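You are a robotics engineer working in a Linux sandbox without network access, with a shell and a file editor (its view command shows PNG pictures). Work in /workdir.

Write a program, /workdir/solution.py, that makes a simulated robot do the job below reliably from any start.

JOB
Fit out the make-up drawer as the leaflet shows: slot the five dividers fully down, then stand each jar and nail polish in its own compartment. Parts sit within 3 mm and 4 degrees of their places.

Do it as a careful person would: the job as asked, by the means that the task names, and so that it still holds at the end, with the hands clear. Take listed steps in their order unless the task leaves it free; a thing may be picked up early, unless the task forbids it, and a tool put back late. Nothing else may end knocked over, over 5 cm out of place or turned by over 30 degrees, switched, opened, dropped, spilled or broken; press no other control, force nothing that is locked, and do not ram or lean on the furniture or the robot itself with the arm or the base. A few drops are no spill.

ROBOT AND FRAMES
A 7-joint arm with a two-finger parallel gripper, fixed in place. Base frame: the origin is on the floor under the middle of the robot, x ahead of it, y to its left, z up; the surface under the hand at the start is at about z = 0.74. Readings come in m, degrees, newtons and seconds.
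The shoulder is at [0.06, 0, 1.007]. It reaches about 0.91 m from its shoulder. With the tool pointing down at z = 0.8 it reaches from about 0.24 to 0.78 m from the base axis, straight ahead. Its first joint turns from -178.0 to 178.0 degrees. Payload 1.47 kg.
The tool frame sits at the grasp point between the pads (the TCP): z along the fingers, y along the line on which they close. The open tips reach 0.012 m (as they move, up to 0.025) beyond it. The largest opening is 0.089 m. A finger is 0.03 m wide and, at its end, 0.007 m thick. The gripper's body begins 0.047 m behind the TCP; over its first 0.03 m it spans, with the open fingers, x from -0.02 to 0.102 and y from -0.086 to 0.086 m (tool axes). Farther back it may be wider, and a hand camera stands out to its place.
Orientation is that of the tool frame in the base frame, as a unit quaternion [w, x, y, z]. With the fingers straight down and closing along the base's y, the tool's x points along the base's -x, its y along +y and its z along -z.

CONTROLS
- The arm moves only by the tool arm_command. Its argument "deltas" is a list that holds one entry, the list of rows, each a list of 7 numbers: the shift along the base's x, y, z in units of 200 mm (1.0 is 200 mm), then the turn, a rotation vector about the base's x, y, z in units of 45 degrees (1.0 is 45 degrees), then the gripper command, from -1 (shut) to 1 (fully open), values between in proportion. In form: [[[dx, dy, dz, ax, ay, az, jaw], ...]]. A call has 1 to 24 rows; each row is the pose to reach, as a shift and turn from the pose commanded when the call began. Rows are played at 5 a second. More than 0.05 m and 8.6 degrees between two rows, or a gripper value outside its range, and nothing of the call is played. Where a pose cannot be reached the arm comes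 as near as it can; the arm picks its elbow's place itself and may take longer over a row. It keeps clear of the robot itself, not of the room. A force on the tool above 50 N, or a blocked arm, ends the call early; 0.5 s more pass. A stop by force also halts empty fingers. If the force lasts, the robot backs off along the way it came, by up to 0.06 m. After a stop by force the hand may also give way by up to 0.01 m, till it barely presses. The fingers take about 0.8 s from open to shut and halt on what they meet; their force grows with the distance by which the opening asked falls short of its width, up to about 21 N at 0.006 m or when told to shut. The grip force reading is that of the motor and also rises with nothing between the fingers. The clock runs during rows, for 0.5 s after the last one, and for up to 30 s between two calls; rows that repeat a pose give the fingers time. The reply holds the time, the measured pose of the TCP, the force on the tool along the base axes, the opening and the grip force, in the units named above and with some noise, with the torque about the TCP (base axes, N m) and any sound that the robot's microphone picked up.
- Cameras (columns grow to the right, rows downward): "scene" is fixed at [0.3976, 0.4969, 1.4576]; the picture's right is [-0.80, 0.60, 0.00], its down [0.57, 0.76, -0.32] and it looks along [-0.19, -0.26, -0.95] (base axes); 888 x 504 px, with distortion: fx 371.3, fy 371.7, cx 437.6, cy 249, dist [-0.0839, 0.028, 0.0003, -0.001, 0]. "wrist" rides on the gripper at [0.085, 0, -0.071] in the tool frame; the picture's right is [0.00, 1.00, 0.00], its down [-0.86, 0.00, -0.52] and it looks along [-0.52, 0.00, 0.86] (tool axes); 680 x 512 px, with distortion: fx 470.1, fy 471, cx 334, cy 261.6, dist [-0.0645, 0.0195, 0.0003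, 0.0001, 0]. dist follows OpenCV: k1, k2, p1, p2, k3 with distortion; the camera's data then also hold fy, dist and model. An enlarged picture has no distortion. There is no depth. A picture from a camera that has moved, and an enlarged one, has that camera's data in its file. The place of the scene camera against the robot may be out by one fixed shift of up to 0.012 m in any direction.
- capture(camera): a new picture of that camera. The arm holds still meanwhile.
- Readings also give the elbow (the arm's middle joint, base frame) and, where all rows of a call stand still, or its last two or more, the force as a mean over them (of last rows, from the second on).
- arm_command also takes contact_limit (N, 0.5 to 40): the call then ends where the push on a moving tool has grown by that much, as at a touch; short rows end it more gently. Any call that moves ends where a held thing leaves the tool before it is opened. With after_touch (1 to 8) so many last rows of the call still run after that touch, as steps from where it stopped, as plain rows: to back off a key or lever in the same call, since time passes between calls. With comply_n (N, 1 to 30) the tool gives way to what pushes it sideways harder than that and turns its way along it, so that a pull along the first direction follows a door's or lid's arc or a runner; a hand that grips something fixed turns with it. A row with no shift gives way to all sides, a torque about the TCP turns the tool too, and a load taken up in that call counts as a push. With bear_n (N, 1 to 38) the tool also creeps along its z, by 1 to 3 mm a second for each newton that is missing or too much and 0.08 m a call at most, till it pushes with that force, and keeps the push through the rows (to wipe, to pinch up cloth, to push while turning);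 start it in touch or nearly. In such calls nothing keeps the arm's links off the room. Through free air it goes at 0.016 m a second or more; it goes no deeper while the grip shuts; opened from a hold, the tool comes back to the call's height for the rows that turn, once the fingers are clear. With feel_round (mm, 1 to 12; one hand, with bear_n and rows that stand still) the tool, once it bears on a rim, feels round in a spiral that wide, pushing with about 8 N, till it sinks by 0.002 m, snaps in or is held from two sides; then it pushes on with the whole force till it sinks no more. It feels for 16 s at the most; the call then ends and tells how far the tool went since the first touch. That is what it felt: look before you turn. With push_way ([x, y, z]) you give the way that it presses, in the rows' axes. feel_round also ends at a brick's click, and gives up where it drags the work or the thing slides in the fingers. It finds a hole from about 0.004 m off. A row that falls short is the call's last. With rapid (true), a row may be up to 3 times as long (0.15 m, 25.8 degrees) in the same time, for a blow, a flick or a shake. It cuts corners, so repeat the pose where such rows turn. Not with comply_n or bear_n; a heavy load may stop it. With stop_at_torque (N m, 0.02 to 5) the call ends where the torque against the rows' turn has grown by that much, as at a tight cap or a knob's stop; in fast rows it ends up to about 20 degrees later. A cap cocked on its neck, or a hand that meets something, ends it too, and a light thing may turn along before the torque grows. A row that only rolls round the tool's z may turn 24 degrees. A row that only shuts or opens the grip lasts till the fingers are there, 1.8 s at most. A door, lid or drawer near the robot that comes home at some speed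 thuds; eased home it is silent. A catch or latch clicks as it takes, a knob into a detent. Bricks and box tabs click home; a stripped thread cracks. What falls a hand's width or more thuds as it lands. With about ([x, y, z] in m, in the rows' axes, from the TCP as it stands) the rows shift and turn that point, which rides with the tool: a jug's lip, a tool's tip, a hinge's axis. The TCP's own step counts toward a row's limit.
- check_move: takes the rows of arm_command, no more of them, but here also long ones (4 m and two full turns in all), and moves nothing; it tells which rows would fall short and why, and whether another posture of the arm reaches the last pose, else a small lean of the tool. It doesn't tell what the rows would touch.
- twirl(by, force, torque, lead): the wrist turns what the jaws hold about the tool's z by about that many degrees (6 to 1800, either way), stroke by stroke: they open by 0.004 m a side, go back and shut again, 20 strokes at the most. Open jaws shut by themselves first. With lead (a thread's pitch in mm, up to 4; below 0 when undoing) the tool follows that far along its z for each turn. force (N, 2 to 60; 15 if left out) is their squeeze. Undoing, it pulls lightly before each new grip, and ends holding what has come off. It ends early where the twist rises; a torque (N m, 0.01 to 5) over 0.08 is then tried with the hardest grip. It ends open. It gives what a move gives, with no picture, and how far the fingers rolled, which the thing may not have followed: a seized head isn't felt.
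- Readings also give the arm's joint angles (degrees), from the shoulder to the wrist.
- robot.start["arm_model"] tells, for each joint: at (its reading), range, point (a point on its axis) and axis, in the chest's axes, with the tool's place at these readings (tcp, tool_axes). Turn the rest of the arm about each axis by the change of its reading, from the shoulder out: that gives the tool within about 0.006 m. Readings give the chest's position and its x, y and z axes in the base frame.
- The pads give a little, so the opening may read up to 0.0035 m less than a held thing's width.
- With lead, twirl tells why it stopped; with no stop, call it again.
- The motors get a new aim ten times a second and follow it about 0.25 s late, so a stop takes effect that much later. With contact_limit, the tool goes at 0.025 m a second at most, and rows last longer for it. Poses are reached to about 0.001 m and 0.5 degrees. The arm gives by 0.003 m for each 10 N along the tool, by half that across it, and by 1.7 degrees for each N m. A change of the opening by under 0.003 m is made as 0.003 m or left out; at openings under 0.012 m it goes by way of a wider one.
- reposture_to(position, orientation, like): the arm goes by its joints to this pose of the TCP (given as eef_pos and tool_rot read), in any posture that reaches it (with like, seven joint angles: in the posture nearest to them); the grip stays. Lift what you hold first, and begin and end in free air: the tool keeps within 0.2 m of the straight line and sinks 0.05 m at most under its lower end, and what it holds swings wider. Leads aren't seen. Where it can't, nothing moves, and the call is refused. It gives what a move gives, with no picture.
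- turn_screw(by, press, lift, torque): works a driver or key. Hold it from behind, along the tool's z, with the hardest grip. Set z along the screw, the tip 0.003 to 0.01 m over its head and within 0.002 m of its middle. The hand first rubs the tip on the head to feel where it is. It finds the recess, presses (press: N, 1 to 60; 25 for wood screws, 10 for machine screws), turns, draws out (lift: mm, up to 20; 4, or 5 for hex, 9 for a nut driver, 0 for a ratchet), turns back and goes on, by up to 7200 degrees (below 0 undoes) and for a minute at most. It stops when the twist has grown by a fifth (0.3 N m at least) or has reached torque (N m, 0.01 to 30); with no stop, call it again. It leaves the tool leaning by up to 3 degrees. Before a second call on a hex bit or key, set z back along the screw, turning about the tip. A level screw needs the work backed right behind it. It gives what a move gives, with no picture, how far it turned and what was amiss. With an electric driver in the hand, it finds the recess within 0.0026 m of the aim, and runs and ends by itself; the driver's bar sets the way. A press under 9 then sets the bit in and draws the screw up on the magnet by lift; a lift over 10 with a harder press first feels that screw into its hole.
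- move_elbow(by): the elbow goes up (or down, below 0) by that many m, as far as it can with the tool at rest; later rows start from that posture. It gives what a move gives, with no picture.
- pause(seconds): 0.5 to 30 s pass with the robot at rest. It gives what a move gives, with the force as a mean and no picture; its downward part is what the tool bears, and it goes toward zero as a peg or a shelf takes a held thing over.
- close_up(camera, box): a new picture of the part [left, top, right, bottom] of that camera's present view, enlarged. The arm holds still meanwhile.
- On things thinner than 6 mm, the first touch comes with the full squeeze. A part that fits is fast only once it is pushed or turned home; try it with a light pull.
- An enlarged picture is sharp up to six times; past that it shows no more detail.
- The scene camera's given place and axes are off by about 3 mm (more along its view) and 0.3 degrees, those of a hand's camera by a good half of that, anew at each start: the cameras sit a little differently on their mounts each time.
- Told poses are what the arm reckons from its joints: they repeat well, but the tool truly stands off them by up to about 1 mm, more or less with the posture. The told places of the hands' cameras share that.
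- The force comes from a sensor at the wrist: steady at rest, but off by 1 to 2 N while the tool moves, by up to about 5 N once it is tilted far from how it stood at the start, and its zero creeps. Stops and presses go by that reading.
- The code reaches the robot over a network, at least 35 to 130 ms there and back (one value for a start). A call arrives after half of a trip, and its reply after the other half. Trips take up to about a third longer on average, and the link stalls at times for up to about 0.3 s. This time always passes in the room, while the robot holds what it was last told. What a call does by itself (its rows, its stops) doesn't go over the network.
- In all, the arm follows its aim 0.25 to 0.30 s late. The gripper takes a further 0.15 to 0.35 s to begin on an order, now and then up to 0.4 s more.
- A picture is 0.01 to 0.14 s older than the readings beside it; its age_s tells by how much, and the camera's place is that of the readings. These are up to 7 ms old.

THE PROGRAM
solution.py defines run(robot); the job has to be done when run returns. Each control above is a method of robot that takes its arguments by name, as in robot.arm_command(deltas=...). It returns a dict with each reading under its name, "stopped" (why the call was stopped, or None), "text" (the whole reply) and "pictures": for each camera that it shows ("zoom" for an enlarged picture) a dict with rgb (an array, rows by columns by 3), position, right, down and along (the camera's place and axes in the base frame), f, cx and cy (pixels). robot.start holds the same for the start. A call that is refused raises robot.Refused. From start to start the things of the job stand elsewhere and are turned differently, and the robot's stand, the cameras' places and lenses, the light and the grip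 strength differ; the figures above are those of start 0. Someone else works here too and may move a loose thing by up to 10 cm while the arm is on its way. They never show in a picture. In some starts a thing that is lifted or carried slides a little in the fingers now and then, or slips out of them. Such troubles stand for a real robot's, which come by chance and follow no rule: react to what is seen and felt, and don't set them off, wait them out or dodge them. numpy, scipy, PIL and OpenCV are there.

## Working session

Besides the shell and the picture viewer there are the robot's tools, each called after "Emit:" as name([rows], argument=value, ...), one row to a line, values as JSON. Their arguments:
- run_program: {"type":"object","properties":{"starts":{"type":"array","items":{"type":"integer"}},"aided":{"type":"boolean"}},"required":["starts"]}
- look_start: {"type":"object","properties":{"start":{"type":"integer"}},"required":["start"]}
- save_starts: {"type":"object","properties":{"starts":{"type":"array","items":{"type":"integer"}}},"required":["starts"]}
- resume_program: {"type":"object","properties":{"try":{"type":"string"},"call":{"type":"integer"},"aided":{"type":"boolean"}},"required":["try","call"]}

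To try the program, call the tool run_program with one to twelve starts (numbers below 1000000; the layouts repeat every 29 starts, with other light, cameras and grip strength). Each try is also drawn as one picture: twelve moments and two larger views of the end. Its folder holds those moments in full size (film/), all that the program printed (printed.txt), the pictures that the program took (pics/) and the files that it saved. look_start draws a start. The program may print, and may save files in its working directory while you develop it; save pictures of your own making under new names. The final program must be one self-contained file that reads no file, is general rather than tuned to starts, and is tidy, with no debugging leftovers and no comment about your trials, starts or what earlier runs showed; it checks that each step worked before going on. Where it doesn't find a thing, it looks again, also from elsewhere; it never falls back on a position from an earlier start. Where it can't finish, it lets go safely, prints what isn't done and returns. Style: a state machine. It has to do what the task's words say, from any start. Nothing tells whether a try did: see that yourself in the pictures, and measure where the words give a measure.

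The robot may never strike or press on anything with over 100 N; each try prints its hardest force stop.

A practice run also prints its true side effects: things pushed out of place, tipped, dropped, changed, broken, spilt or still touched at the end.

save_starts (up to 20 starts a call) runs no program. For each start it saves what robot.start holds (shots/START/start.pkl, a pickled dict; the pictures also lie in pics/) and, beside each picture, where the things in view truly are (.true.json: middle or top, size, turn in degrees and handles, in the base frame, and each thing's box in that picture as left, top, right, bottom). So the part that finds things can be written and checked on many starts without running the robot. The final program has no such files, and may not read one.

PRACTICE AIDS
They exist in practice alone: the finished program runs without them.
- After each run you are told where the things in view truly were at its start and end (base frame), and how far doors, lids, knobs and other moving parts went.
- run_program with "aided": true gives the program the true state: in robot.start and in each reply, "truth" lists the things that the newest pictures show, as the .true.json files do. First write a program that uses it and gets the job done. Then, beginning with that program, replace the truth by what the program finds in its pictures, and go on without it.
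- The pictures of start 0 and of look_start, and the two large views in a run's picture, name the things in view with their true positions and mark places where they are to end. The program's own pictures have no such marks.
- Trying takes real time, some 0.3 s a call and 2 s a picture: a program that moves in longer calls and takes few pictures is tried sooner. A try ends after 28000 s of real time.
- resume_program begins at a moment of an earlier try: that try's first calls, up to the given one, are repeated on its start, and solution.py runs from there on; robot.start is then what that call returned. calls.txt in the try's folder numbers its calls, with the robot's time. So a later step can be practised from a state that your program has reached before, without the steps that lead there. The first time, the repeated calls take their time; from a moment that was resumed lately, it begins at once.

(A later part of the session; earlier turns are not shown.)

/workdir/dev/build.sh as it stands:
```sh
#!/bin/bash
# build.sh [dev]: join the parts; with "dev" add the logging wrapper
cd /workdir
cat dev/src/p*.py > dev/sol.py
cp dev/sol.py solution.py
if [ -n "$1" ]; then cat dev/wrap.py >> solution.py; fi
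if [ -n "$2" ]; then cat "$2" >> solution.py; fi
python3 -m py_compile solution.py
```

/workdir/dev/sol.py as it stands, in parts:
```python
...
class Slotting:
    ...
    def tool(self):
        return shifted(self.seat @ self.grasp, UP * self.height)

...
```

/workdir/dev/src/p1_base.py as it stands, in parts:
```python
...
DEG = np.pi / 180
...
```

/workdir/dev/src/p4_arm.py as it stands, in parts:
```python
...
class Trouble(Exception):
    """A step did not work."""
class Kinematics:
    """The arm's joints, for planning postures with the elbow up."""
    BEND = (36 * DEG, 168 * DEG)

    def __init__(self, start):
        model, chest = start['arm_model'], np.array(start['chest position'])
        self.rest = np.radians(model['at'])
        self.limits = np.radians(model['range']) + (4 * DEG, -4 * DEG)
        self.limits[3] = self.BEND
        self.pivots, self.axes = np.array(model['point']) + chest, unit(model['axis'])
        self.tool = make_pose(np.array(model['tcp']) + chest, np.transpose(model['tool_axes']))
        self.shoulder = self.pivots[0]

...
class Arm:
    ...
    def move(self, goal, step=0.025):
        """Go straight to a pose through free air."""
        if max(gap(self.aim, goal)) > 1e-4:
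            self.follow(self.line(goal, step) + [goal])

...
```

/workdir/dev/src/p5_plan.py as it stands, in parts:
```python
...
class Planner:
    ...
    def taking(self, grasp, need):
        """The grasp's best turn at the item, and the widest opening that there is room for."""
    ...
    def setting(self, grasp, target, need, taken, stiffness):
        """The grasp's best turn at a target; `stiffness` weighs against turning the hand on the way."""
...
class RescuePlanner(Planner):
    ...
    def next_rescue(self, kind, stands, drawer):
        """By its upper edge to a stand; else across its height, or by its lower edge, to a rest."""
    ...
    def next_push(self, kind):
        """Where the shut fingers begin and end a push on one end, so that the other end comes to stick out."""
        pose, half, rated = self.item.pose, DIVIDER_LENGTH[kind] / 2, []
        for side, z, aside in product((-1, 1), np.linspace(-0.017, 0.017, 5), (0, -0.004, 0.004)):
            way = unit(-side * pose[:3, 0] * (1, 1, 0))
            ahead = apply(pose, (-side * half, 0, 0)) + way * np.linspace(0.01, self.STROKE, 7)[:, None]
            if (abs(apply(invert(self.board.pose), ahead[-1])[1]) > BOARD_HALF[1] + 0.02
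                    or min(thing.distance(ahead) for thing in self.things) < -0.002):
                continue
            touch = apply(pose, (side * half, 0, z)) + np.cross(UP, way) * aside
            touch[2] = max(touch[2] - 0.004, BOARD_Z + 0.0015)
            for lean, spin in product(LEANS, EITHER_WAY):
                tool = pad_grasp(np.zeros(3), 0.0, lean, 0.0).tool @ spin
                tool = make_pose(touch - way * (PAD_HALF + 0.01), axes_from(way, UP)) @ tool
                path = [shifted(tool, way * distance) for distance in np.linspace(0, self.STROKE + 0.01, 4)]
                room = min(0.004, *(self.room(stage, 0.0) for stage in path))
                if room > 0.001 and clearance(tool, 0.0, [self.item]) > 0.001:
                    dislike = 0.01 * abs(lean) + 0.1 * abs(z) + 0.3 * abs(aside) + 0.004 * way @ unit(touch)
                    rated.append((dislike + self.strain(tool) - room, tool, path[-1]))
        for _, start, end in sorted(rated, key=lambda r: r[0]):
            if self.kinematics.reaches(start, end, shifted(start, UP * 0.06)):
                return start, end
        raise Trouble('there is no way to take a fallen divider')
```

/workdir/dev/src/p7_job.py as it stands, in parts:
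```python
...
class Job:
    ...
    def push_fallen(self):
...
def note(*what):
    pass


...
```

```bash
cd /workdir; sed -n 1,330p dev/src/p7_job.py
```

```text
# ---------------------------------------------------------------- the job

# How far each part of a pose may be off (x, y, z, then the turns about them) when it is fitted.
LEVEL = (0.02, 0.02, 0.0005, 0.1 * DEG, 0.1 * DEG, 3 * DEG)
LOOSE = (0.02, 0.02, 0.004, 0.5 * DEG, 0.5 * DEG, 3 * DEG)
STOOD = (0.01, 0.005, 0.0005, 0.2 * DEG, 0.1 * DEG, 2 * DEG)
WIDE = (14, 8, 4, 2.5, 2)

ALL_GREEN = Body(np.array([(-2, -2, TABLE_Z, 2, 2, BOARD_Z, GREEN)]), np.eye(4))
TOLERANCE = 0.0025
LEAST_SUPPORT = {'jar': 0.55, 'nail polish': 0.42}


def stood(pose):
    """A divider's pose put upright on the board, with x pointing away from the robot."""
    away = pose if pose[:2, 0] @ pose[:2, 3] > 0 else pose @ HALF_TURN
    return level_pose((*pose[:2, 3], BOARD_Z + DIVIDER_HEIGHT / 2), yaw_of(away))


@dataclass(eq=False)
class Part:
    """A divider or an item: its model, and its place in the drawer's frame."""
    name: str
    kind: str
    model: object
    place: np.ndarray = None
    done: bool = False
    astray: bool = False
    picks: int = 0
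    presses: int = 0
    failures: int = 0
    missed_at: np.ndarray = None


class Job:
    MOST_TROUBLES, MOST_PICKS = 30, 10

    def __init__(self, robot):
        self.arm = Arm(robot)
        self.kinematics = self.arm.kinematics
        self.drawer = self.board = self.plan = None
        self.leaflets, self.dividers, self.items = [], [], []
        self.drawer_found = self.calibrated = self.surveyed = self.inspected = False
        self.part = self.move = self.hold = self.taken_at = None
        self.close_views, self.troubles = [], []

    def run(self):
        state = self.choose
        while state:
            try:
                state = state()
            except (Trouble, self.arm.robot.Refused) as trouble:
                self.troubles.append(str(trouble))
                state = self.recover if len(self.troubles) < self.MOST_TROUBLES + 4 else None
        self.report()

    def report(self):
        missing = [p.name for p in self.dividers + self.items if not p.done]
        if missing or not self.dividers:
            print('Not done:', ', '.join(missing) if self.dividers else 'any of it', '-', *self.troubles[-1:])
        else:
            print('The drawer is fitted out.')

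    # -- what is known of the scene

    def fitted_drawer(self):
        """The drawer with the dividers that are in it."""
        boxes = [placed_boxes(d.model.boxes, d.place) for d in self.dividers if d.done]
        return Body(np.vstack([self.drawer.boxes, *boxes]), self.drawer.pose)

    def surroundings(self, but=None):
        """All things that have been found, apart from the drawer and its dividers."""
        parts = [d for d in self.dividers if not d.done] + self.items
        things = [p.model for p in parts if p is not but and p.model.pose is not None]
        return [thing for thing in (self.board, *self.leaflets, *things) if thing]

    def scene(self, but=None):
        return [self.fitted_drawer(), *self.surroundings(but)]

    def in_drawer(self, x, y, z):
        return apply(self.drawer.pose, (x, y, z))

    @property
    def back(self):
        """The direction from the drawer's front to its back."""
        return yaw_of(self.drawer.pose) + np.pi / 2

    # -- looking

    @property
    def variation(self):
        """A turn that gives other views after a failure."""
        return (0, 35, -35)[self.part.failures % 3] * DEG

    def look(self, target, distance, yaw, lean=0.0):
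        """A picture of the target from the hand, which leans and turns further if it has to."""
        for swing, more in product((0, 40, -40, 90, -90, 180), range(0, 46, 5)):
            pose = camera_aim(target, distance, yaw + swing * DEG, lean + more * DEG)
            if self.kinematics.reaches(pose) and clearance(pose, FULL_OPENING, self.scene()) > 0.02:
                self.arm.travel(pose)
                self.arm.grip(FULL_OPENING)
                return self.arm.view()
        raise Trouble('there is no pose to look from')

    def track_drawer(self, view, spread=LEVEL):
        """Fit the drawer in a view, searching for it if it has been moved. What is in it goes along."""
        drawer, others = self.fitted_drawer(), self.surroundings() if self.board else [ALL_GREEN]
        fit = fit_thing([view], drawer, spread, others)
        if fit.support < 0.6:
            pose, _ = seek_body(view, drawer, 0.12, 24 * DEG)
            fit = max(fit, fit_thing([view], drawer.at(pose), spread, others, WIDE), key=lambda f: f.count)
        note('drawer', fit)
        self.drawer_found = fit.support > 0.5 and fit.count >= 30
        if not self.drawer_found:
            raise Trouble('the drawer is not seen')
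        self.drawer.pose = level_pose((*fit.pose[:2, 3], BOARD_Z), yaw_of(fit.pose))
        for part in self.dividers + self.items:
            if part.done:
                part.model.pose = self.drawer.pose @ part.place
        return fit

    def locate(self, part, views, wanted):
        """Find an item in some views and put its model there. Returns how well it fits, or zero."""
        others = self.scene(part)
        fit = locate_item(views, part.model, others, wanted)
        note('locate', part.name, fit)
        if fit.support < LEAST_SUPPORT[part.kind]:
            return 0.0
        part.model.pose = grounded(part.model.at(fit.pose), [self.drawer, self.board])
        part.model.pose = refit_item(views, part.model, others).pose
        return fit.support

    def misplacement(self, part):
        """Look straight down on an item in the drawer. Returns how far it stands from its place."""
        view = self.look((self.drawer.pose @ part.place)[:3, 3], 0.27, self.back + self.variation, 31 * DEG)
        self.track_drawer(view)
        place = self.drawer.pose @ part.place
        fit = refit_item([view], part.model.at(place), self.scene(part))
        note('placed', part.name, fit, apply(invert(self.drawer.pose), fit.pose[:3, 3]) - part.place[:3, 3])
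        if fit.support < 0.6:
            raise Trouble(f'the {part.name} does not stand in its compartment')
        part.model.pose = fit.pose
        return gap(fit.pose, place)[0]

    # -- states: what comes next

    def choose(self):
        """Name the first step that is still to be done. An item that fails twice waits for the others."""
        waiting = ([d for d in self.dividers if not d.done][:1]
                   or sorted((i for i in self.items if not i.done), key=lambda i: i.failures // 2))
        self.part = next((p for p in waiting if p.picks < self.MOST_PICKS), None)
        if len(self.troubles) >= self.MOST_TROUBLES or (waiting and not self.part):
            return self.withdraw
        if not self.drawer_found:
            return self.find_drawer
        if not self.calibrated:
            return self.calibrate_camera
        if not self.plan:
            return self.read_leaflet
        if not self.board:
            return self.find_rack
        if self.part in self.dividers:
            return self.find_divider
        if not self.surveyed:
            return self.survey_items
        if self.part:
            return self.find_item
        return self.withdraw if self.inspected else self.inspect

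    def recover(self):
        """After a trouble: put back what is held, and get the hand into free air."""
        arm, part = self.arm, self.part
        if part:
            part.failures, part.astray = part.failures + 1, True
        if self.hold is not None and arm.holding:
            arm.carry(shifted(self.taken_at, UP * 0.05), max(self.taken_at[2, 3] + HOVER, 0.90), 0.06)
            arm.feel(shifted(self.taken_at, -UP * 0.003), 5)
            part.model.pose = arm.pose @ self.hold
            self.release(arm.opening + 0.010)
        elif self.hold is not None:
            fallen = arm.pose @ self.hold
            part.model.pose, self.hold = shifted(fallen, UP * (BOARD_Z - fallen[2, 3])), None
        arm.move(arm.raised(arm.aim, Arm.TRAVEL_Z), 0.015)
        return self.choose

    def withdraw(self):
        self.arm.move(self.arm.raised(self.arm.aim, 1.0, self.arm.free_radius))
        return None

    # -- states: getting to know the scene

    def find_drawer(self):
        """Search the scene camera's picture first, then look round with the hand."""
        arm, views = self.arm, []
        start = np.arctan2(arm.pose[1, 3], arm.pose[0, 3])
        for swing in (None, 0, -45, 45, -90, 90, -135, 135):
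            if swing is not None:
                arm.travel(camera_aim(0.55 * heading(start + swing * DEG) + BOARD_Z * UP, 0.5,
                                      start + swing * DEG, 31 * DEG))
            pose, score = seek_drawer(arm.view('scene' if swing is None else 'wrist'))
            note('seek', pose, score)
            if score > 0.55:
                self.drawer = Body(drawer_boxes(), pose)
                view = self.look(self.in_drawer(0, 0.02, 0), 0.45, self.back, 31 * DEG)
                self.drawer.pose, score = seek_body(view, self.fitted_drawer(), 0.12, 24 * DEG)
                note('seek', self.drawer.pose, score)
                if score > 0.6:
                    self.track_drawer(view, LOOSE)
                    return self.choose
        raise Trouble('the drawer is not found')

    def calibrate_camera(self):
        """Views of the drawer from several sides tell how the hand's camera really sits."""
        fits = []
        for distance, side, lean in ((0.45, 0, 31), (0.29, 90, 10), (0.29, -90, 10), (0.29, 0, 10)):
            view = self.look(self.in_drawer(0, 0, 0.02), distance, self.back + side * DEG, lean * DEG)
            fits.append(self.track_drawer(view, LOOSE))
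        self.arm.mounting = calibrate(fits)
        note('mounting', self.arm.mounting)
        self.track_drawer(view)
        self.calibrated = True
        return self.choose

    def find_leaflet(self, x, y):
        """Look for a leaflet that stands about there, in the drawer's frame. It becomes an obstacle."""
        view = self.look(self.in_drawer(0.92 * x, y + 0.03, 0.07), 0.47, self.back, 62 * DEG)
        pose, score = seek_leaflet(view, self.drawer.pose @ level_pose((x, y, TABLE_Z - BOARD_Z), 0))
        note('leaflet', pose, score)
        if score < 0.62:
            return None
        self.leaflets.append(Body(np.array([(-CARD_HALF, 0, -0.1, CARD_HALF, CARD_HEIGHT, 0, OTHER)]), pose @ CARD))
        return view, pose

    def read_leaflet(self):
        for y, x in product((0.24, 0.31, 0.17), (0, -0.12, 0.12)):
            self.leaflets = []
            found = self.find_leaflet(x, y)
            if found:
                view, pose = found
                self.plan = read_plan(self.arm.close_up(view, plan_corners(pose)), pose)
                note('plan', self.plan)
            if self.plan:
                self.arm.free_radius = pose[:3, 3] @ pose[:3, 1] - 0.07
                x, y, _ = apply(invert(self.drawer.pose), pose[:3, 3])
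                self.find_leaflet(x + 2 * CARD_HALF + 0.06, y + 0.04)
                return self.choose
        raise Trouble('the leaflet cannot be read')

    def find_rack(self):
        """Fit the board, which carries the rack with the dividers."""
        rack = [placed_boxes(divider_boxes(kind), rack_pose(x)) for kind, x in RACK]
        board = Body(np.vstack([board_boxes(), *rack]), self.drawer.pose)
        views = [self.look(self.in_drawer(0.26, 0.02, 0), 0.47, self.back, 31 * DEG)]
        for x in (-0.24, -0.14, -0.34):
            views.append(self.look(self.in_drawer(x, 0.02, 0), 0.47, self.back, 31 * DEG))
            pose, _ = seek_body(views[-1], board, 0.14, 24 * DEG, WHITE)
            fit = fit_thing(views, board.at(pose), LEVEL, [self.drawer], WIDE)
            note('board', fit)
            if fit.support > 0.6:
                self.board = Body(board_boxes(), level_pose((*fit.pose[:2, 3], BOARD_Z), yaw_of(fit.pose)))
                self.dividers = [Part(f'{kind} divider', kind, Body(divider_boxes(kind), self.board.pose @ rack_pose(x)))
                                 for kind, x in RACK]
                self.items = [Part(f'{colour} {kind}', kind, Turned(colour, kind, None),
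                                   make_pose((*self.plan[colour], FLOOR_TOP))) for colour, kind in ITEMS]
                return self.choose
        raise Trouble('the rack is not found')

    # -- taking and aiming, for all parts

    def close_in(self, tool):
        """Bring the open fingers round the part, from just above it."""
        self.part.picks += 1
        if self.arm.feel(tool, 5, 0.004):
            self.arm.move(backed(self.arm.aim, 0.03), 0.01)
            raise Trouble('the fingers met something')

    def take(self, grasp):
        """Grip, check the width and lift."""
        arm, opening = self.arm, self.arm.asked
        arm.grip(0.0)
        note('gripped', arm.reading)
        if not arm.holding or not -0.005 < arm.opening - grasp.width < 0.0036:
            arm.grip(opening)
            arm.move(backed(arm.aim, 0.03), 0.01)
            raise Trouble('the part is not between the fingers')
        self.hold, self.taken_at = invert(grasp.tool), arm.aim
        arm.move(shifted(arm.aim, UP * 0.02), 0.007)

    def release(self, opening):
        self.hold = None
        self.arm.grip(opening)

    def tool_over(self, pose, height):
        """The tool's pose with the held part at a height over a pose."""
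        return shifted(pose @ invert(self.hold), UP * height)

    def aim_over_place(self):
        """Follow the drawer until the held part hangs over its place."""
        part, arm = self.part, self.arm
        for _ in range(4):
            part.model.pose = arm.pose @ self.hold
            self.track_drawer(arm.view())
            place = self.drawer.pose @ part.place
            if np.linalg.norm((place - part.model.pose)[:2, 3]) < 0.008:
                return place
            arm.carry(self.tool_over(place, HOVER), arm.aim[2, 3], 0.0)
        raise Trouble('the drawer does not stay put')

    # -- states: dividers

    def find_divider(self):
        """Look straight down on the divider where it should stand."""
        part, pose = self.part, self.part.model.pose
        if not part.astray:
            view = self.look(pose[:3, 3] + UP * 0.02, 0.29, yaw_of(stood(pose)), 31 * DEG)
            fit = fit_thing([view], part.model, STOOD, self.scene(part))
            note('divider', fit)
            if fit.support > 0.7 and fit.sigma[0] < 0.001:
                part.model.pose = stood(fit.pose)
                return self.pick_divider
        return self.search_divider

    def search_divider(self):
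        """Find a divider in any posture: first where it was last, then all along the board."""
        part = self.part
        for spot in (part.model.pose[:3, 3], *(self.in_drawer(x, 0, 0) for x in (-0.25, 0, 0.3))):
            view = self.look(0.8 * spot + 0.2 * self.in_drawer(0, 0, 0), 0.42, self.back + self.variation, 31 * DEG)
            self.track_drawer(view)
```

```bash
cd /workdir; sed -n 330,600p dev/src/p7_job.py; cat dev/wrap.py dev/xdrop.py dev/x5.py dev/lr.sh dev/lg.sh
```

```text
            self.track_drawer(view)
            others = self.scene(part)
            traces = [Traces(view, others, self.board)]
            line = trace_line(traces)
            if line is not None:
                traces += [Traces(self.look(line[:3, 3], 0.33, yaw_of(line) + side + self.variation), others, self.board)
                           for side in (-np.pi / 2, np.pi / 2)]
                fit = locate_divider(traces, part.kind, others)
                note('stray', fit, fit.pose[2, :3])
                if fit.support > 0.55 and fit.count > 40:
                    part.model.pose, self.close_views = fit.pose, [t.view for t in traces]
                    return self.judge_divider
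        raise Trouble(f'a {part.name} is not found')

    def judge_divider(self):
        """It may stand ready to be taken, or sit in a slot already; else it has to be righted."""
        part, pose, others = self.part, self.part.model.pose, self.scene(self.part)
        for slot in self.free_slots():
            x, y, z = apply(invert(self.drawer.pose @ slot), pose[:3, 3])
            askew = abs((pose[:3, 0] @ (self.drawer.pose @ slot)[:3, 1:3]))
            if (max(abs(x), abs(y), abs(z) / 4) < 0.004 and (askew < (0.025, 0.07)).all() and tilt_of(pose) < 10 * DEG
                    and part.presses < 2):
                part.place = slot
                return self.press_divider
        if tilt_of(pose) < 4 * DEG and abs(pose[2, 3] - stood(pose)[2, 3]) < 0.003:
            part.model.pose = stood(fit_thing(self.close_views, part.model.at(stood(pose)), STOOD, others).pose)
            if clearance(part.model.pose @ self.divider_grasp().tool, 0.018, others) > 0.002:
                return self.pick_divider
        beside_rack = [self.board.pose @ shifted(rack_pose(RACK[self.dividers.index(part)][1]), (-0.015, y, 0))
                       for y in (0, -0.03)]
        planner = RescuePlanner(self.kinematics, part.model, others, self.board, part.failures)
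        self.move = planner.next_rescue(part.kind, beside_rack, self.drawer)
        if not self.move or part.failures > 3:
            self.move = planner.next_push(part.kind)
            note('shove', *self.move)
            return self.push_fallen
        note('rescue', self.move.grasp.width, self.move.taking.entry, self.move.taking.tool, self.move.taking.opening, self.move.target, self.move.setting.tool, self.move.grasp.tool[:3, 3])
        return self.lift_fallen

    def push_fallen(self):
        (start, end), arm = self.move, self.arm
        arm.travel(shifted(start, UP * 0.06))
        arm.grip(0.0)
        self.close_in(start)
        arm.feel(end, 8)
        arm.move(shifted(arm.aim, 0.1 * (start - end)[:3, 3]))
        arm.move(shifted(arm.aim, UP * 0.06), 0.015)
        self.part.failures, self.part.astray = 0, True
        return self.find_divider

    def lift_fallen(self):
        arm, taking = self.arm, self.move.taking
        arm.grip(taking.opening)
        arm.travel(stand_off(taking.entry))
        arm.true_up(backed(taking.entry, 0.03))
        self.close_in(taking.entry)
        arm.feel(taking.tool, 8, 0.004)
        self.take(self.move.grasp)
        return self.set_fallen

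    def set_fallen(self):
        """Lower it until it bears, let go, and leave the way that a hand would come."""
        part, arm, setting = self.part, self.arm, self.move.setting
        arm.travel(shifted(setting.tool, UP * 0.06), 0.98)
        arm.feel(shifted(setting.tool, -UP * 0.012), 6)
        note('laid', arm.pose, (arm.pose - setting.tool)[:3, 3] * 1e3, arm.reading)
        self.release(setting.opening)
        part.model.pose, part.astray, part.failures = self.move.target, tilt_of(self.move.target) > DEG, 0
        arm.feel(shifted(arm.aim, (setting.entry - setting.tool)[:3, 3]), 4)
        arm.move(backed(arm.aim, 0.045), 0.008)
        return self.find_divider

    def free_slots(self):
        taken = [d.place[:3, 3] for d in self.dividers if d.done and d.kind == self.part.kind]
        return [slot for slot in slot_poses(self.part.kind) if not any(np.allclose(slot[:3, 3], t) for t in taken)]

    def divider_grasp(self):
        """A grasp at the middle of the standing divider that leans no more than reach demands."""
        pose = self.part.model.pose
        for lean in np.arange(0, 41, 4) * DEG:
            grasp = pad_grasp(np.array([0.012 * np.tan(lean), 0, 0]), DIVIDER_THICK, lean, 0.0)
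            if self.kinematics.reaches(pose @ grasp.tool, shifted(pose @ grasp.tool, UP * 0.06)):
                break
        return grasp

    def pick_divider(self):
        part, arm, grasp = self.part, self.arm, self.divider_grasp()
        tool = part.model.pose @ grasp.tool
        arm.travel(shifted(tool, UP * 0.06))
        arm.grip(0.018)
        arm.true_up(shifted(tool, UP * 0.035))
        fit = fit_thing([arm.view()], part.model, (0.0002, *STOOD[1:]), self.scene(part), reaches=WIDE)
        note('hover', fit)
        if fit.support < 0.6 or gap(fit.pose, part.model.pose)[0] > 0.003:
            raise Trouble('the divider has moved')
        self.close_in(tool)
        self.take(grasp)
        arm.move(shifted(tool, UP * 0.06), 0.015)
        return self.carry_divider

    def carry_divider(self):
        part, slot = self.part, self.free_slots()[0]
        options = []
        for place in (slot, slot @ HALF_TURN):
            tool = self.tool_over(self.drawer.pose @ place, 0)
            if self.kinematics.reaches(tool, shifted(tool, UP * HOVER)):
                options.append((abs(self.kinematics.polar(tool)[3]), place))
        if not options:
            raise Trouble('the slot is out of reach')
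        part.place = min(options, key=lambda o: o[0])[1]
        hover = self.tool_over(self.drawer.pose @ part.place, HOVER)
        self.arm.carry(hover, hover[2, 3], 0.06)
        return self.slot_divider

    def slot_divider(self):
        part, arm = self.part, self.arm
        stop_height = Slotting(arm, self.hold, self.aim_over_place(), DIVIDER_LENGTH[part.kind]).lower()
        self.release(0.014)
        arm.move(shifted(arm.aim, UP * 0.06))
        part.model.pose = self.drawer.pose @ part.place
        part.done = stop_height < 0.0012
        return self.choose if part.done else self.press_divider

    def press_divider(self):
        """Press on its top edge near both ends with the shut fingers; that also tells its height."""
        part, arm, heights = self.part, self.arm, []
        part.model.pose, part.presses = self.drawer.pose @ part.place, part.presses + 1
        for x in np.array((-1, 1, -1)) * (DIVIDER_LENGTH[part.kind] / 2 - 0.035):
            press = pad_grasp(np.array([x, 0, DIVIDER_HEIGHT / 2]), 0.0, 0.0, 0.0)
            tool = min((part.model.pose @ press.tool @ spin for spin in EITHER_WAY),
                       key=lambda t: abs(wrap(self.kinematics.polar(t)[3] - 0.3)))
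            if not heights:
                arm.travel(shifted(tool, UP * 0.05))
                arm.grip(0.0)
            arm.move(shifted(tool, UP * 0.05))
            arm.feel(shifted(tool, -UP * 0.006), 10)
            heights.append(arm.pose[2, 3] - tool[2, 3])
            arm.move(shifted(tool, UP * 0.05))
        note('pressed', np.array(heights) * 1e3)
        if max(heights[1:]) > 0.002:
            raise Trouble('the divider is not fully down')
        part.done = True
        return self.choose

    # -- states: jars and nail polishes

    def overview(self, x):
        return self.look(self.in_drawer(x, -0.01, 0), 0.46, self.back - np.pi / 2 + self.variation, 31 * DEG)

    def survey_items(self):
        views = [self.overview(x) for x in (0.10, 0.32)]
        self.track_drawer(views[0])
        for part in self.items:
            self.locate(part, views, lambda seed: True)
        self.surveyed = True
        return self.choose

    def search_item(self):
        """Look over the whole table for an item, though not again where it was just missed."""
        part, views = self.part, []
        missed_at, part.missed_at = part.missed_at, None
        for x in (0.32, 0.10, -0.12, -0.34, 0.5):
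            views.append(self.overview(x))
            if x == 0.10:
                self.track_drawer(views[-1])
            if len(views) > 1 and self.locate(
                    part, views[-2:], lambda seed: missed_at is None or np.linalg.norm(seed - missed_at) > 0.025):
                return self.find_item
        raise Trouble(f'the {part.name} is not found')

    def find_item(self):
        """Close views from two sides, and from above if need be, give the item's place and posture."""
        part = self.part
        if part.model.pose is None:
            return self.search_item
        middle, support = part.model.middle, 0.0
        azimuth = np.arctan2(middle[1], middle[0]) + self.variation
        self.close_views = []
        for side, lean in ((-55, 0), (55, 0), (0, 31)):
            self.close_views.append(self.look(middle, 0.27, azimuth + side * DEG, lean * DEG))
            if side >= 0 and support < 0.75:
                support = self.locate(part, self.close_views, lambda seed: np.linalg.norm(seed - middle) < 0.16)
            if support >= 0.75:
                break
        if not support:
            part.model.pose, part.missed_at = None, middle
            raise Trouble(f'the {part.name} is not where it was')
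        if np.linalg.norm(part.model.middle - middle) > 0.04:
            raise Trouble(f'the {part.name} has moved')
        in_place = gap(part.model.pose, self.drawer.pose @ part.place)[0] < 0.012
        return self.check_item if in_place and tilt_of(part.model.pose) < 2 * DEG else self.plan_move

    def plan_move(self):
        part = self.part
        planner = Planner(self.kinematics, part.model, self.scene(part), self.board, part.failures)
        self.move = planner.next_move(self.drawer.pose @ part.place)
        note('move', self.move.final, part.model.pose @ self.move.taking.tool, self.move.target @ self.move.setting.tool, self.move.opening, self.move.taking.tool[:3, 3] * 1e3, 180 - tilt_of(self.move.taking.tool) / DEG, self.move.slight)
        return self.pick_item

    def pick_item(self):
        """Take it. Before a slight move it has just been measured; else a last look comes first."""
        part, arm, move = self.part, self.arm, self.move
        arm.grip(move.opening)
        arm.travel(stand_off(part.model.pose @ move.taking.tool))
        if not move.slight:
            view, others = arm.view(), self.scene(part)
            fit = refit_item([view], part.model, others)
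            note('hover', fit)
            if fit.support < 0.3 or np.linalg.norm(part.model.at(fit.pose).middle - part.model.middle) > 0.005:
                raise Trouble(f'the {part.name} has moved')
            part.model.pose = refit_item([view, *self.close_views], part.model, others).pose
            note('refined', part.model.pose)
        tool = part.model.pose @ move.taking.tool
        arm.true_up(backed(tool, 0.03))
        self.close_in(tool)
        self.take(move.setting)
        return self.set_item if move.slight else self.carry_item

    def carry_item(self):
        arm, move = self.arm, self.move
        hover = self.tool_over(move.target, HOVER)
        if max(tilt_of(pose @ UPSIDE_DOWN) for pose in (arm.aim, hover)) > 28 * DEG:
            arm.travel(hover)
        else:
            arm.carry(hover, max(hover[2, 3], 0.90), 0.03)
        if move.final:
            move.target = self.aim_over_place()
        arm.true_up(self.tool_over(move.target, HOVER - 0.015))
        return self.set_item

    def set_item(self):
        """Lower the item until it touches, and let go."""
        part, arm, move = self.part, self.arm, self.move
        if not arm.feel(self.tool_over(move.target, 0.008), 4, 0.005):
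            arm.true_up(arm.aim)
            arm.feel(self.tool_over(move.target, -0.006), 3.5, 0.0015)
        height = (arm.pose @ self.hold - move.target)[2, 3]
        note('set', arm.pose @ self.hold, (arm.pose @ self.hold - move.target)[:3, 3] * 1e3, arm.reading)
        if height > 0.02:
            raise Trouble(f'something is in the way of the {part.name}')
        self.release(move.setting.width + RELEASE)
        part.model.pose = move.target
        arm.move(shifted(arm.aim, UP * 0.025), 0.008)
        return self.check_item if move.final else self.choose

    def check_item(self):
        """Measure it from above; if it stands off its place, it is moved by that much."""
        part = self.part
        part.done = self.misplacement(part) < min(TOLERANCE, 0.0015 + 0.0002 * part.picks)
        return self.choose if part.done or part.picks >= self.MOST_PICKS else self.plan_move

    def inspect(self):
        """A last look at each thing in the drawer."""
        for part in self.items:
            self.part, part.done = part, False
            part.done = self.misplacement(part) < TOLERANCE
        self.inspected = all(part.done for part in self.items)
        return self.choose


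def note(*what):
    pass


def run(robot):
    Job(robot).run()


# ======== development wrapper (not part of the final program)
import pickle as _pk
_LOG = []
_LAST = {}


def _fmt(x):
    if isinstance(x, Fit) and x.pose is None:
        return 'Fit(None)'
    if isinstance(x, Fit):
        return 'Fit(%s yaw %.2f tilt %.2f sup %.2f n %d sig %s)' % ((x.pose[:3, 3] * 1e3).round(1), yaw_of(x.pose) / DEG, tilt_of(x.pose) / DEG, x.support, x.count, np.r_[x.sigma[:3] * 1e3, x.sigma[3:] / DEG].round(2))
    if isinstance(x, dict) and 'eef_pos' in x:
        return 'R(%s F%s T%s w%.1f ff%s %s)' % ((np.array(x['eef_pos']) * 1e3).round(1), x['force'], x['torque'], x['gripper_width'] * 1e3, x['finger_force'], x['stopped'] or '')
    if isinstance(x, np.ndarray) and x.shape == (4, 4):
        return 'P(%s yaw %.2f tilt %.1f)' % ((x[:3, 3] * 1e3).round(1), yaw_of(x) / DEG, tilt_of(x) / DEG)
    if isinstance(x, np.ndarray) and x.shape == (6,):
        return str(np.r_[x[:3] * 1e3, x[3:] / DEG].round(2))
    if isinstance(x, np.ndarray):
        return str(x.round(4))
    if isinstance(x, float):
        return '%.4g' % x
    return str(x)


def note(*what):
    _LOG.append('[%d] ' % _LAST.get('n', 0) + ' '.join(_fmt(w) for w in what))


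class _Proxy:
    def __init__(self, robot):
        self._r, self.start, self.Refused, self.calls = robot, robot.start, robot.Refused, []

    def __getattr__(self, name):
        def call(**kw):
            _LAST['n'] = len(self.calls) + 1
            try:
                r = getattr(self._r, name)(**kw)
            except self.Refused as e:
                self.calls.append((name, kw, 'refused: %s' % e))
                note('REFUSED', name, e)
                raise
            keep = dict(r)
            keep['pictures'] = {c: {k: v for k, v in p.items() if k != 'rgb'} for c, p in r['pictures'].items()}
            self.calls.append((name, kw, keep))
            if r.get('stopped') and 'contact_limit' not in kw:
                note('STOP', name, r['stopped'])
            for line in r['text'].split('\n'):
                if any(w in line for w in ('sound', 'heard', 'thud', 'click', 'out of reach')):
                    note('TEXT', line)
            return r
        return call


_run = run


def run(robot):
    import traceback, time
    proxy = _Proxy(robot)
    for name, f in list(vars(Job).items()):
        if callable(f) and f.__code__.co_argcount == 1 and not name.startswith('_') and name not in ('run', 'fitted_drawer', 'obstacles', 'holding', 'scene', 'surroundings', 'choose', 'report', 'aim_over_place', 'variation'):
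            def wrapped(self, f=f, name=name):
                note('==', name, getattr(self.part, 'name', ''))
                try:
                    return f(self)
                except Trouble as e:
                    note('TROUBLE', name, e)
                    raise
            wrapped.__name__ = name
            setattr(Job, name, wrapped)
    t0 = time.process_time()
    try:
        _run(proxy)
    except Exception:
        note(traceback.format_exc())
        print('CRASH', traceback.format_exc()[-400:])
    note('cpu', time.process_time() - t0)
    open('log.txt', 'w').write('\n'.join(_LOG) + '\n')
    _pk.dump((robot.start, proxy.calls), open('calls.pkl', 'wb'))


# ======== practice only: let go of a divider at a random moment
_play = Arm.play
_DROP = {'job': None, 'left': None, 'seen': set(), 'rng': None}


def _drop_play(self, path, **options):
    job = _DROP['job']
    if job and job.hold is not None and job.part in job.dividers:
        k = job.dividers.index(job.part)
        if k in _DROP['which'] and k not in _DROP['seen']:
            rng = _DROP['rng']
            if _DROP['left'] is None:
                _DROP['left'] = int(rng.integers(4, 13) if rng.random() < 0.55 else rng.integers(13, 34))
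            if _DROP['left'] < len(path):
                n = _DROP['left']
                _DROP['left'] = None
                _DROP['seen'].add(k)
                part = path[max(0, n - 19):n + 3]
                if n > 19:
                    _play(self, path[:n - 19])
                rows = [[*((p[:3, 3] - self.aim[:3, 3]) / 0.2), *(turn_vector(p[:3, :3] @ self.aim[:3, :3].T) / (45 * DEG)),
                         -1.0 if i < min(n, 19) - 1 else -0.72] for i, p in enumerate(part)]
                self.reading = self.robot.arm_command(deltas=[np.array(rows).tolist()])
                self.aim = self.pose
                self.asked = 0.012
                note('DROPPED', k, self.pose)
                return 'let go: the held thing left the tool'
            _DROP['left'] -= len(path)
    return _play(self, path, **options)


Arm.play = _drop_play
_init = Job.__init__


def _drop_init(self, robot):
    _init(self, robot)
    _DROP['job'] = self
    _DROP['rng'] = rng = np.random.default_rng(int(robot.start['pictures']['scene']['rgb'].astype(np.int64).sum()))
    _DROP['which'] = WHICH(rng)


Job.__init__ = _drop_init
WHICH = lambda rng: {0, 1, 2, 3, 4}
Job.survey_items = lambda self: self.withdraw
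Job.report = lambda self: print('dividers done', [d.done for d in self.dividers], len(self.troubles))
#!/bin/bash
# lr.sh dir: the rescue-related lines
grep -E "DROPPED|stray|TROUBLE|rescue|laid|gripped|seated|pressed|STOP|REFUSED|Error|shove" runs/$1/log.txt | grep -v "let go" | sed -E 's/ sig \[[^]]*\]//; s/ +/ /g; s/ T\[[^]]*\]//; s/\.[0-9]+ tilt/ tilt/g; s/([0-9]{2})\.[0-9]*/\1/g' | tail -n +${3:-1} | head -${2:-40} | cut -c1-${4:-230}
#!/bin/bash
# lg.sh dir [pattern to start from] [lines]
grep -vE "^\[[0-9]+\] h " runs/$1/log.txt | sed -E 's/ sig \[[^]]*\]//; s/ +/ /g; s/stopped in row ([0-9]+): the force.*/STOP \1/' | awk -v p="${2:-.}" '$0~p{f=1} f' | head -${3:-60} | cut -c1-${4:-190}
```

```bash
cd /workdir; python3 - <<'E'
import re
p='dev/src/p4_arm.py'; s=open(p).read()
s=s.replace("""    BEND = (36 * DEG, 168 * DEG)
""","""    SWING, BEND = (-102 * DEG, 102 * DEG), (36 * DEG, 168 * DEG)  # these keep the arm off the robot's body
""")
s=s.replace("self.limits[3] = self.BEND","self.limits[0], self.limits[3] = self.SWING, self.BEND")
open(p,'w').write(s)
p='dev/src/p5_plan.py'; s=open(p).read()
s=s.replace("""                return start, end
        raise Trouble('there is no way to take a fallen divider')""","""                return start, end
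        return None""")
open(p,'w').write(s)
p='dev/src/p7_job.py'; s=open(p).read()
old=s[s.index("        self.move = planner.next_rescue(part.kind, beside_rack, self.drawer)"):s.index("    def push_fallen(self):")]
new='''        rescue = planner.next_rescue(part.kind, beside_rack, self.drawer)
        push = planner.next_push(part.kind) if not rescue or part.failures > 3 else None
        self.move = push or rescue
        if not self.move:
            raise Trouble('there is no way to take a fallen divider')
        note('shove', *push) if push else note('rescue', self.move.grasp.width, self.move.taking.entry, self.move.taking.tool, self.move.taking.opening, self.move.target, self.move.setting.tool, self.move.grasp.tool[:3, 3])
        return self.push_fallen if push else self.lift_fallen

'''
s=s.replace(old,new)
open(p,'w').write(s)
E
dev/build.sh; cat dev/c6.py; cat dev/c7.py | head -40; cat dev/src/p3_find.py
```

```text
import sys; sys.path.insert(0,'dev')
from c2 import *
def show(m):
    if m is None: return 'NONE'
    g=m.grasp; tip=apply(g.tool,UP*tip_reach(g.width))
    return 'w %.0f tip %s lean %.0f | tilt %.0f scoop %.0f open %.0f | target tilt %.0f at %s tool tilt %.0f'%(g.width*1e3,(tip*1e3).round(),np.arcsin(g.tool[0,2])/DEG,180-tilt_of(m.taking.tool)/DEG,gap(m.taking.entry,m.taking.tool)[0]*1e3,m.taking.opening*1e3,tilt_of(m.target)/DEG,(m.target[:3,3]*1e3).round(),180-tilt_of(m.setting.tool)/DEG)
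if __name__=='__main__':
  for d in ['runs/017_start%d'%k for k in (0,2,3,9,12,16,20)]:
    r,views,things,kind,spot,t=drop_case(d)
    tr=[Traces(v,things,things[1]) for v in views]
    P=locate_divider(tr,kind,things).pose
    k=5-len([x for x in things[2:] if x.boxes[0,6]==WOOD])-1
    stands=[things[1].pose@shifted(rack_pose(RACK[k][1]),(-0.015,y,0)) for y in (0,-0.03)]
    kin=Kinematics(r.start); print(d)
    for step in range(4):
        t0=time.time()
        m=RescuePlanner(kin,Body(divider_boxes(kind),P),things,things[1],0).next_rescue(kind,stands,things[0])
        print('   ',show(m),'t %.1f'%(time.time()-t0))
        if m is None or tilt_of(m.target)<DEG: break
        P=m.target@UPSIDE_DOWN if m.grasp.width<0.01 else m.target
import sys; sys.path.insert(0,'dev')
from dv import *
J=[]
for d in sorted(glob.glob('runs/01[2-9]_*')):
    r=Run(d); kin=Kinematics(r.start); last=r.start
    for n,(name,kw,x) in enumerate(r.calls,1):
        if isinstance(x,str):
            print(d[5:],n,'REFUSED from',np.round(last['joint angles']).astype(int),'like',np.round(kw.get('like',[])).astype(int),np.round(kw.get('position',[]),2))
        elif 'joint angles' in x:
            J.append(x['joint angles']); last=x
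            if x.get('stopped') and 'blocked' in x['stopped']: print(d[5:],n,'BLOCKED',np.round(x['joint angles']).astype(int),x['eef_pos'],x['elbow'],x['force'])
J=np.array(J); print(J.min(0),J.max(0)); K=J[J[:,0]>100]; print(np.round(K[np.argsort(-K[:,0])][::max(1,len(K)//14)]).astype(int))
print(r.start['arm_model']['range'])
ims=[]
for d,n in (('018_start0',240),('018_start0',260),('018_start3',331),('018_start9',45)):
    r=Run('runs/'+d); ns=[k for k in sorted(r.files) if k<=n][-3:]
    ims+=[cv2.imread(r.files[k])[60:400,110:570] for k in ns]
cv2.imwrite('dev/m0.png',cv2.resize(mont(ims,3),None,fx=.8,fy=.8,interpolation=cv2.INTER_AREA))


# ---------------------------------------------------------------- finding jars and nail polishes

FREE = (0.03, 0.03, 0.03, 40 * DEG, 40 * DEG, 0.1 * DEG)
STANDING = (0.02, 0.02, 0.00005, 0.02 * DEG, 0.02 * DEG, 0.02 * DEG)
LYING = (0.00005, 0.005, 0.005, 8 * DEG, 0.02 * DEG, 0.02 * DEG)


def blob_rays(view, item):
    """Rays to the patches of the item's colour that are about as large as it is."""
    mask = ((view.likeness(item.colour) > 0.5) & (view.hidden == 0)).astype(np.uint8)
    mask = cv2.morphologyEx(mask, cv2.MORPH_OPEN, np.ones((3, 3), np.uint8))
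    _, _, stats, centres = cv2.connectedComponentsWithStats(mask)
    _, height, radius = item.cylinders[0]
    rays = []
    for area, centre in sorted(zip(stats[1:, 4], centres[1:]), key=lambda blob: -blob[0])[:12]:
        scale = np.linalg.norm(view.on_level(centre, BOARD_Z + height / 2) - view.eye) / view.f
        if 0.25 < area * scale ** 2 / (2 * radius * height) < 3:
            rays.append(view.rays(centre))
    return rays


def item_seeds(views, item):
    """Points where the middle of the item may be: where rays cross, or meet its height."""
    lines = [(view.eye, ray) for view in views for ray in blob_rays(view, item)]
    crossings = []
    for (a, way_a), (b, way_b) in combinations(lines, 2):
        if np.linalg.norm(a - b) > 0.05 and way_a @ way_b < 0.985:
            s, t = np.linalg.lstsq(np.column_stack([way_a, -way_b]), b - a, rcond=None)[0]
            p, q = a + s * way_a, b + t * way_b
            if np.linalg.norm(p - q) < 0.018 and TABLE_Z < p[2] < TABLE_Z + 0.13:
                crossings.append((np.linalg.norm(p - q), (p + q) / 2))
    z = BOARD_Z + item.cylinders[0][1] / 2
    points = [point for _, point in sorted(crossings, key=lambda c: c[0])]
    points += [eye + ray * (z - eye[2]) / ray[2] for eye, ray in lines if ray[2] < -0.2]
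    seeds = []
    for point in points:
        if all(np.linalg.norm(point - seed) > 0.025 for seed in seeds):
            seeds.append(point)
    return seeds


def groove_contrast(views, pose):
    """How much a jar stands out along the line where the groove under its lid should be."""
    contrasts = [0.0]
    for view in views:
        eye = apply(invert(pose), view.eye)
        arc = [0.0245 * heading(np.arctan2(eye[1], eye[0]) + angle) for angle in np.linspace(-0.8, 0.8, 17)]
        heights = GROOVE_Z + np.linspace(-0.005, 0.005, 21)
        pixels = view.project(apply(pose, np.add(arc, UP * heights[:, None, None])))
        seen = view.shows(pixels).all(0)
        if np.hypot(*eye[:2]) > 0.35 * abs(eye[2]) and seen.sum() > 5:
            shade = np.log(view.sample(view.rgb, pixels)[:, seen] + 12)
            before, after = shade[4:-4] - shade[:-8], shade[4:-4] - shade[8:]
            line = np.where(before * after > 0, np.minimum(abs(before), abs(after)), 0).max(2)
            contrasts.append(np.median(line, axis=1).max())
    return max(contrasts)


def locate_item(views, item, others, wanted):
    """Fit the item to the views in every likely posture, at places that are wanted; return the best fit."""
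    half = item.cylinders[0][1] / 2
    turns = 4 if item.kind == 'jar' else 8
    postures = [np.eye(3)] + [axes_from(UP, heading(k * np.pi / 4)) for k in range(turns)]
    seeds = [seed for seed in item_seeds(views, item) if wanted(seed)]
    guesses = [] if item.pose is None else [item.pose]
    guesses += [make_pose(seed - axes[:, 2] * half, axes) for axes in postures for seed in seeds[:5]]
    best = Fit(item.pose)
    for guess in guesses:
        fit = fit_thing(views, item.at(guess), FREE, others, reaches=(14, 8, 4, 3))
        if fit.count > 25 and fit.support > best.support and TABLE_Z < item.at(fit.pose).middle[2] < TABLE_Z + 0.13:
            best = fit
        if best.support > 0.85:
            break
    if best.support and item.kind == 'jar':
        flipped = best.pose @ make_pose(2 * half * UP, turn((np.pi, 0, 0)))
        evidence = groove_contrast(views, flipped) - groove_contrast(views, best.pose)
        if evidence + 0.02 * (flipped[2, 2] - best.pose[2, 2]) > 0:
            best = replace(best, pose=flipped)
    return best


def grounded(item, grounds):
    """The item's pose, stood or laid exactly on the ground if it nearly is; else its x points upward."""
    middle, axis, tilt = item.middle, item.pose[:3, 2], tilt_of(item.pose)
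    _, length, radius = item.cylinders[0]
    height = cast(middle, -UP[None], grounds, OTHER)[1][0]
    if tilt < 8 * DEG and abs(height - length / 2) < 0.006:
        return make_pose(middle - UP * height)
    if abs(tilt - np.pi / 2) < 9 * DEG and abs(height - radius) < 0.005:
        middle, axis = middle + UP * (radius - height), unit(axis * (1, 1, 0))
    return make_pose(middle - axis * length / 2, axes_from(UP, axis))


def refit_item(views, item, others):
    """Fit an item that may have slid a little, but has kept its posture."""
    if tilt_of(item.pose) > 2 * DEG:
        return fit_thing(views, item, LYING, others)
    outline = fit_thing(views, item, STANDING, others, (14, 8, 4, 2.5))
    rim = fit_thing(views, item.at(outline.pose), STANDING, others, (5, 3, 2.5), rim_marks)
    return replace(rim, support=(outline.support + rim.support) / 2) if outline.support > 0.15 else outline


# ---------------------------------------------------------------- finding a divider that has fallen

ANYWHERE = np.array([0.2, 0.2, 0.2, 2.0, 2.0, 2.0])
NEARBY = (0.004, 0.003, 0.003, 5 * DEG, 1.5 * DEG, 1.5 * DEG)


class Traces:
    """What a view shows of a stray divider: wood where the known things have none."""
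    STEP = 3

    def __init__(self, view, things, board):
        grid = np.stack(np.meshgrid(*(np.arange(0, size, self.STEP) for size in view.size)), -1)
        rays = view.rays(grid)
        material, depth = (values.reshape(grid.shape[:2])
                           for values in cast(view.eye, rays.reshape(-1, 3), things, WHITE))
        beside = abs(apply(invert(board.pose), view.eye + rays * depth[..., None])[..., 1]) > BOARD_HALF[1] + 0.02
        known = cv2.dilate((np.isin(material, (WOOD, OTHER)) | beside).astype(np.uint8), np.ones((3, 3)))
        wood = view.likeness(WOOD) > 0.5
        strays = grid[(wood & (view.hidden == 0))[::self.STEP, ::self.STEP] & (known == 0)]
        self.view, self.depth = view, cv2.erode(depth.astype(np.float32), np.ones((3, 3)))
        self.strays = np.random.default_rng(0).permutation(strays)[:max(len(strays) // 12, 40)]
        self.from_wood = cv2.distanceTransform((~wood & (view.hidden == 0)).astype(np.uint8), cv2.DIST_L2, 5)

    def misses(self, pose, half):
        """How many pixels the strays lie outside a plate, and the plate's visible points from any wood."""
        view, h = self.view, DIVIDER_HEIGHT / 2
        ends = view.project(apply(pose, [(-half, 0, -h), (half, 0, -h), (half, 0, h), (-half, 0, h)]))
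        sides, offsets = np.roll(ends, -1, 0) - ends, self.strays[:, None] - ends
        share = np.clip((offsets * sides).sum(2) / ((sides * sides).sum(1) + 1e-6), 0, 1)
        apart = np.linalg.norm(offsets - share[..., None] * sides, axis=2).min(1)
        left = sides[:, 0] * offsets[..., 1] > sides[:, 1] * offsets[..., 0]
        outside = np.where(left.all(1) | ~left.any(1), 0, np.maximum(apart - 2.5, 0))
        points = apply(pose, face_points(half))
        pixels = view.project(points)
        visible = view.sample(self.depth, pixels / self.STEP) > np.linalg.norm(points - view.eye, axis=1) - 0.004
        return np.concatenate([outside, view.sample(self.from_wood, pixels) * visible])


@lru_cache(maxsize=None)
def face_points(half):
    return np.array(list(product(np.linspace(-half, half, 12) * 0.99, (0,), (-0.0195, -0.007, 0.007, 0.0195))))


def trace_line(traces):
    """The middle of the traces and the direction along them, roughly; None if there are hardly any."""
    points = np.vstack([t.view.on_level(t.strays, BOARD_Z + 0.03) for t in traces])
    if len(points) < 20:
        return None
    pairs = np.random.default_rng(0).choice(points, (200, 2))
    bands = [(abs(local[:, 0]) < 0.14) & (abs(local[:, 1]) < 0.025) for local in (
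        apply(invert(level_pose((a + b) / 2, np.arctan2(b[1] - a[1], b[0] - a[0]))), points) for a, b in pairs)]
    points = points[max(bands, key=np.sum)]
    x, y, _ = np.linalg.svd(points - points.mean(0), full_matrices=False)[2][0]
    return level_pose(points.mean(0), np.arctan2(y, x))


def notch_contrast(views, divider, pose):
    """How much a divider stands out along the lines where its notches should be."""
    way, slots = NOTCHES[divider]
    points = np.array(list(product(slots, np.linspace(-0.008, 0.008, 33), (0,), np.linspace(0.007, 0.016, 4) * way)))
    points = apply(pose, np.column_stack([points[:, 0] + points[:, 1], points[:, 2:]])).reshape(-1, 4, 3)
    contrasts = []
    for view in views:
        pixels = view.project(points)
        shade = np.log(view.sample(view.rgb, pixels) + 12).reshape(len(slots), 33, 4, 3)
        before, after = shade[:, 10:-10] - shade[:, :-20], shade[:, 10:-10] - shade[:, 20:]
        line = np.where(before * after > 0, np.minimum(abs(before), abs(after)), 0).max(3)
        facing = abs(unit(view.eye - pose[:3, 3]) @ pose[:3, 1])
        contrasts.append(facing * np.median(line, axis=2).max(1).mean())
    return np.mean(contrasts)


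def locate_divider(traces, kind, others):
    """Fit a divider to its traces in any posture, then to its edges; its notches tell which way up it is."""
    line, half, views = trace_line(traces), DIVIDER_LENGTH[kind] / 2, [t.view for t in traces]
    if line is None:
        return Fit(None)
    found = []
    for roll, shift in product(np.arange(0, 180, 45) * DEG, (-0.03, 0.03)):
        pose = nudge(line, (shift, 0, 0, roll, 0, 0))

        def misses(change):
            return np.concatenate([t.misses(nudge(pose, change), half) for t in traces])
        for scale in (12, 2):
            pose = nudge(pose, solve(misses, np.full(6, 1e-3), ANYWHERE, scale)[0])
        found.append((np.log1p(misses(np.zeros(6)) ** 2 / 4).sum(), pose))
    fits = []
    for cost, pose in sorted(found, key=lambda f: f[0])[:4]:
        pose = max(pose, pose @ UPSIDE_DOWN, key=lambda p: notch_contrast(views, kind, p) + 0.02 * p[2, 2])
        fit = fit_thing(views, Body(divider_boxes(kind), pose), NEARBY, others, (7, 4, 2.5, 2))
        fits.append((fit.count * fit.support - cost / 2, fit))
    note('found', *[(round(c), round(k)) for (c, _), (k, _) in zip(sorted(found, key=lambda f: f[0]), fits)])
    return max(fits, key=lambda f: f[0])[1]


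# ---------------------------------------------------------------- the leaflet

# The card's frame: in the middle of its foot, x to the right, y up along its face.
CARD = make_pose((0, 0, 0), turn((60 * DEG, 0, 0)))
CARD_HALF, CARD_HEIGHT = 0.213, 0.306
RULES_ACROSS = [((-0.2, y), (0.2, y)) for y in (0.010, 0.1416, 0.2735)]
RULES_UPWARD = [((x, 0.010), (x, 0.2735)) for x in (-0.2026, -0.1018, 0.2026)] + [
    ((0.0, 0.1416), (0.0, 0.2735)), ((0.1018, 0.1416), (0.1018, 0.2735)), ((0.0508, 0.010), (0.0508, 0.1416))]
PLAN_MIDDLE, PLAN_SCALE = np.array([0.1265, 0.0717]), 0.429


def on_card(pose, points):
    points = np.asarray(points)
    return apply(pose @ CARD, np.concatenate([points, np.zeros_like(points[..., :1])], -1))


def seek_leaflet(view, guess):
    """Find the leaflet by the rules between its panels, in a view that has it upright."""
    light = -view.darkness
    ridges = [ramp(np.minimum(np.roll(light, 3, axis), np.roll(light, -3, axis)) - light, 0.025, 0.03)
              for axis in (0, 1)]
    lines = [np.vstack([np.linspace(a, b, 24) for a, b in rules]) for rules in (RULES_ACROSS, RULES_UPWARD)]
    pose, score = guess, 0.0
    for reach, yaw_reach, step, width in ((0.11, 14 * DEG, 0.004, 5), (0.008, 2 * DEG, 0.001, 2)):
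        images = [cv2.dilate(cv2.blur(ridge, shape[::-1]), np.ones((width, width), np.uint8))
                  for ridge, shape in zip(ridges, ((1, 5), (5, 1)))]
        pose, score = search_level(view, pose, lambda p: [(i, on_card(p, x)) for i, x in zip(images, lines)],
                                   reach, np.linspace(-yaw_reach, yaw_reach, 21), step)
    return pose, score


def plan_corners(pose):
    return on_card(pose, PLAN_MIDDLE + corners((-0.08, -0.07), (0.08, 0.07)))


def read_plan(view, pose):
    """The compartment that the leaflet's view from above gives to each colour, if all are legible."""
    disc = ring_points(tuple((0, radius) for radius in (0.003, 0.005, 0.007, 0.009)), 16)[:, :2]
    pixels = view.project(on_card(pose, PLAN_MIDDLE + PLAN_SCALE * np.array(COMPARTMENTS)[:, None] + disc))
    shares = np.array([view.sample(view.likeness(colour), pixels).mean(1) for colour, _ in ITEMS])
    rows, cells = linear_sum_assignment(-shares)
    note('plan shares', shares[rows, cells].round(2), cells)
    if shares[rows, cells].min() < 0.1:
        return None
    return {colour: COMPARTMENTS[cell] for (colour, _), cell in zip(ITEMS, cells)}
```

```bash
cd /workdir; python3 dev/c6.py; cat dev/xdrop.py dev/x5.py > /tmp/extra.py; dev/build.sh dev /tmp/extra.py
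```

```text
runs/017_start0
    w 4 tip [0. 0. 3.] lean 0 | tilt 54 scoop 21 open 27 | target tilt 0 at [ 20. 701. 769.] tool tilt 0 t 0.9
runs/017_start2
    w 4 tip [-16.   0.   3.] lean -14 | tilt 51 scoop 21 open 27 | target tilt 0 at [119. 557. 769.] tool tilt 14 t 0.8
runs/017_start3
    w 40 tip [ 0. -5. -0.] lean 0 | tilt 0 scoop 0 open 52 | target tilt 90 at [370. 394. 819.] tool tilt 0 t 2.8
    w 4 tip [0. 0. 3.] lean 0 | tilt 50 scoop 21 open 27 | target tilt 0 at [ 66. 642. 769.] tool tilt 0 t 1.2
runs/017_start9
    w 4 tip [0. 0. 3.] lean 0 | tilt 14 scoop 0 open 12 | target tilt 0 at [ 46. 691. 769.] tool tilt 0 t 2.5
runs/017_start12
    w 4 tip [0. 0. 3.] lean 0 | tilt 17 scoop 8 open 17 | target tilt 0 at [134. 589. 769.] tool tilt 0 t 2.8
runs/017_start16
    w 4 tip [0. 0. 3.] lean 0 | tilt 25 scoop 0 open 12 | target tilt 0 at [133. 583. 769.] tool tilt 0 t 2.7
runs/017_start20
    w 40 tip [ 0. -5. -0.] lean 0 | tilt 1 scoop 0 open 46 | target tilt 90 at [363. 389. 819.] tool tilt 0 t 2.6
    w 4 tip [0. 0. 3.] lean 0 | tilt 50 scoop 21 open 27 | target tilt 0 at [ 63. 642. 769.] tool tilt 0 t 1.2
```

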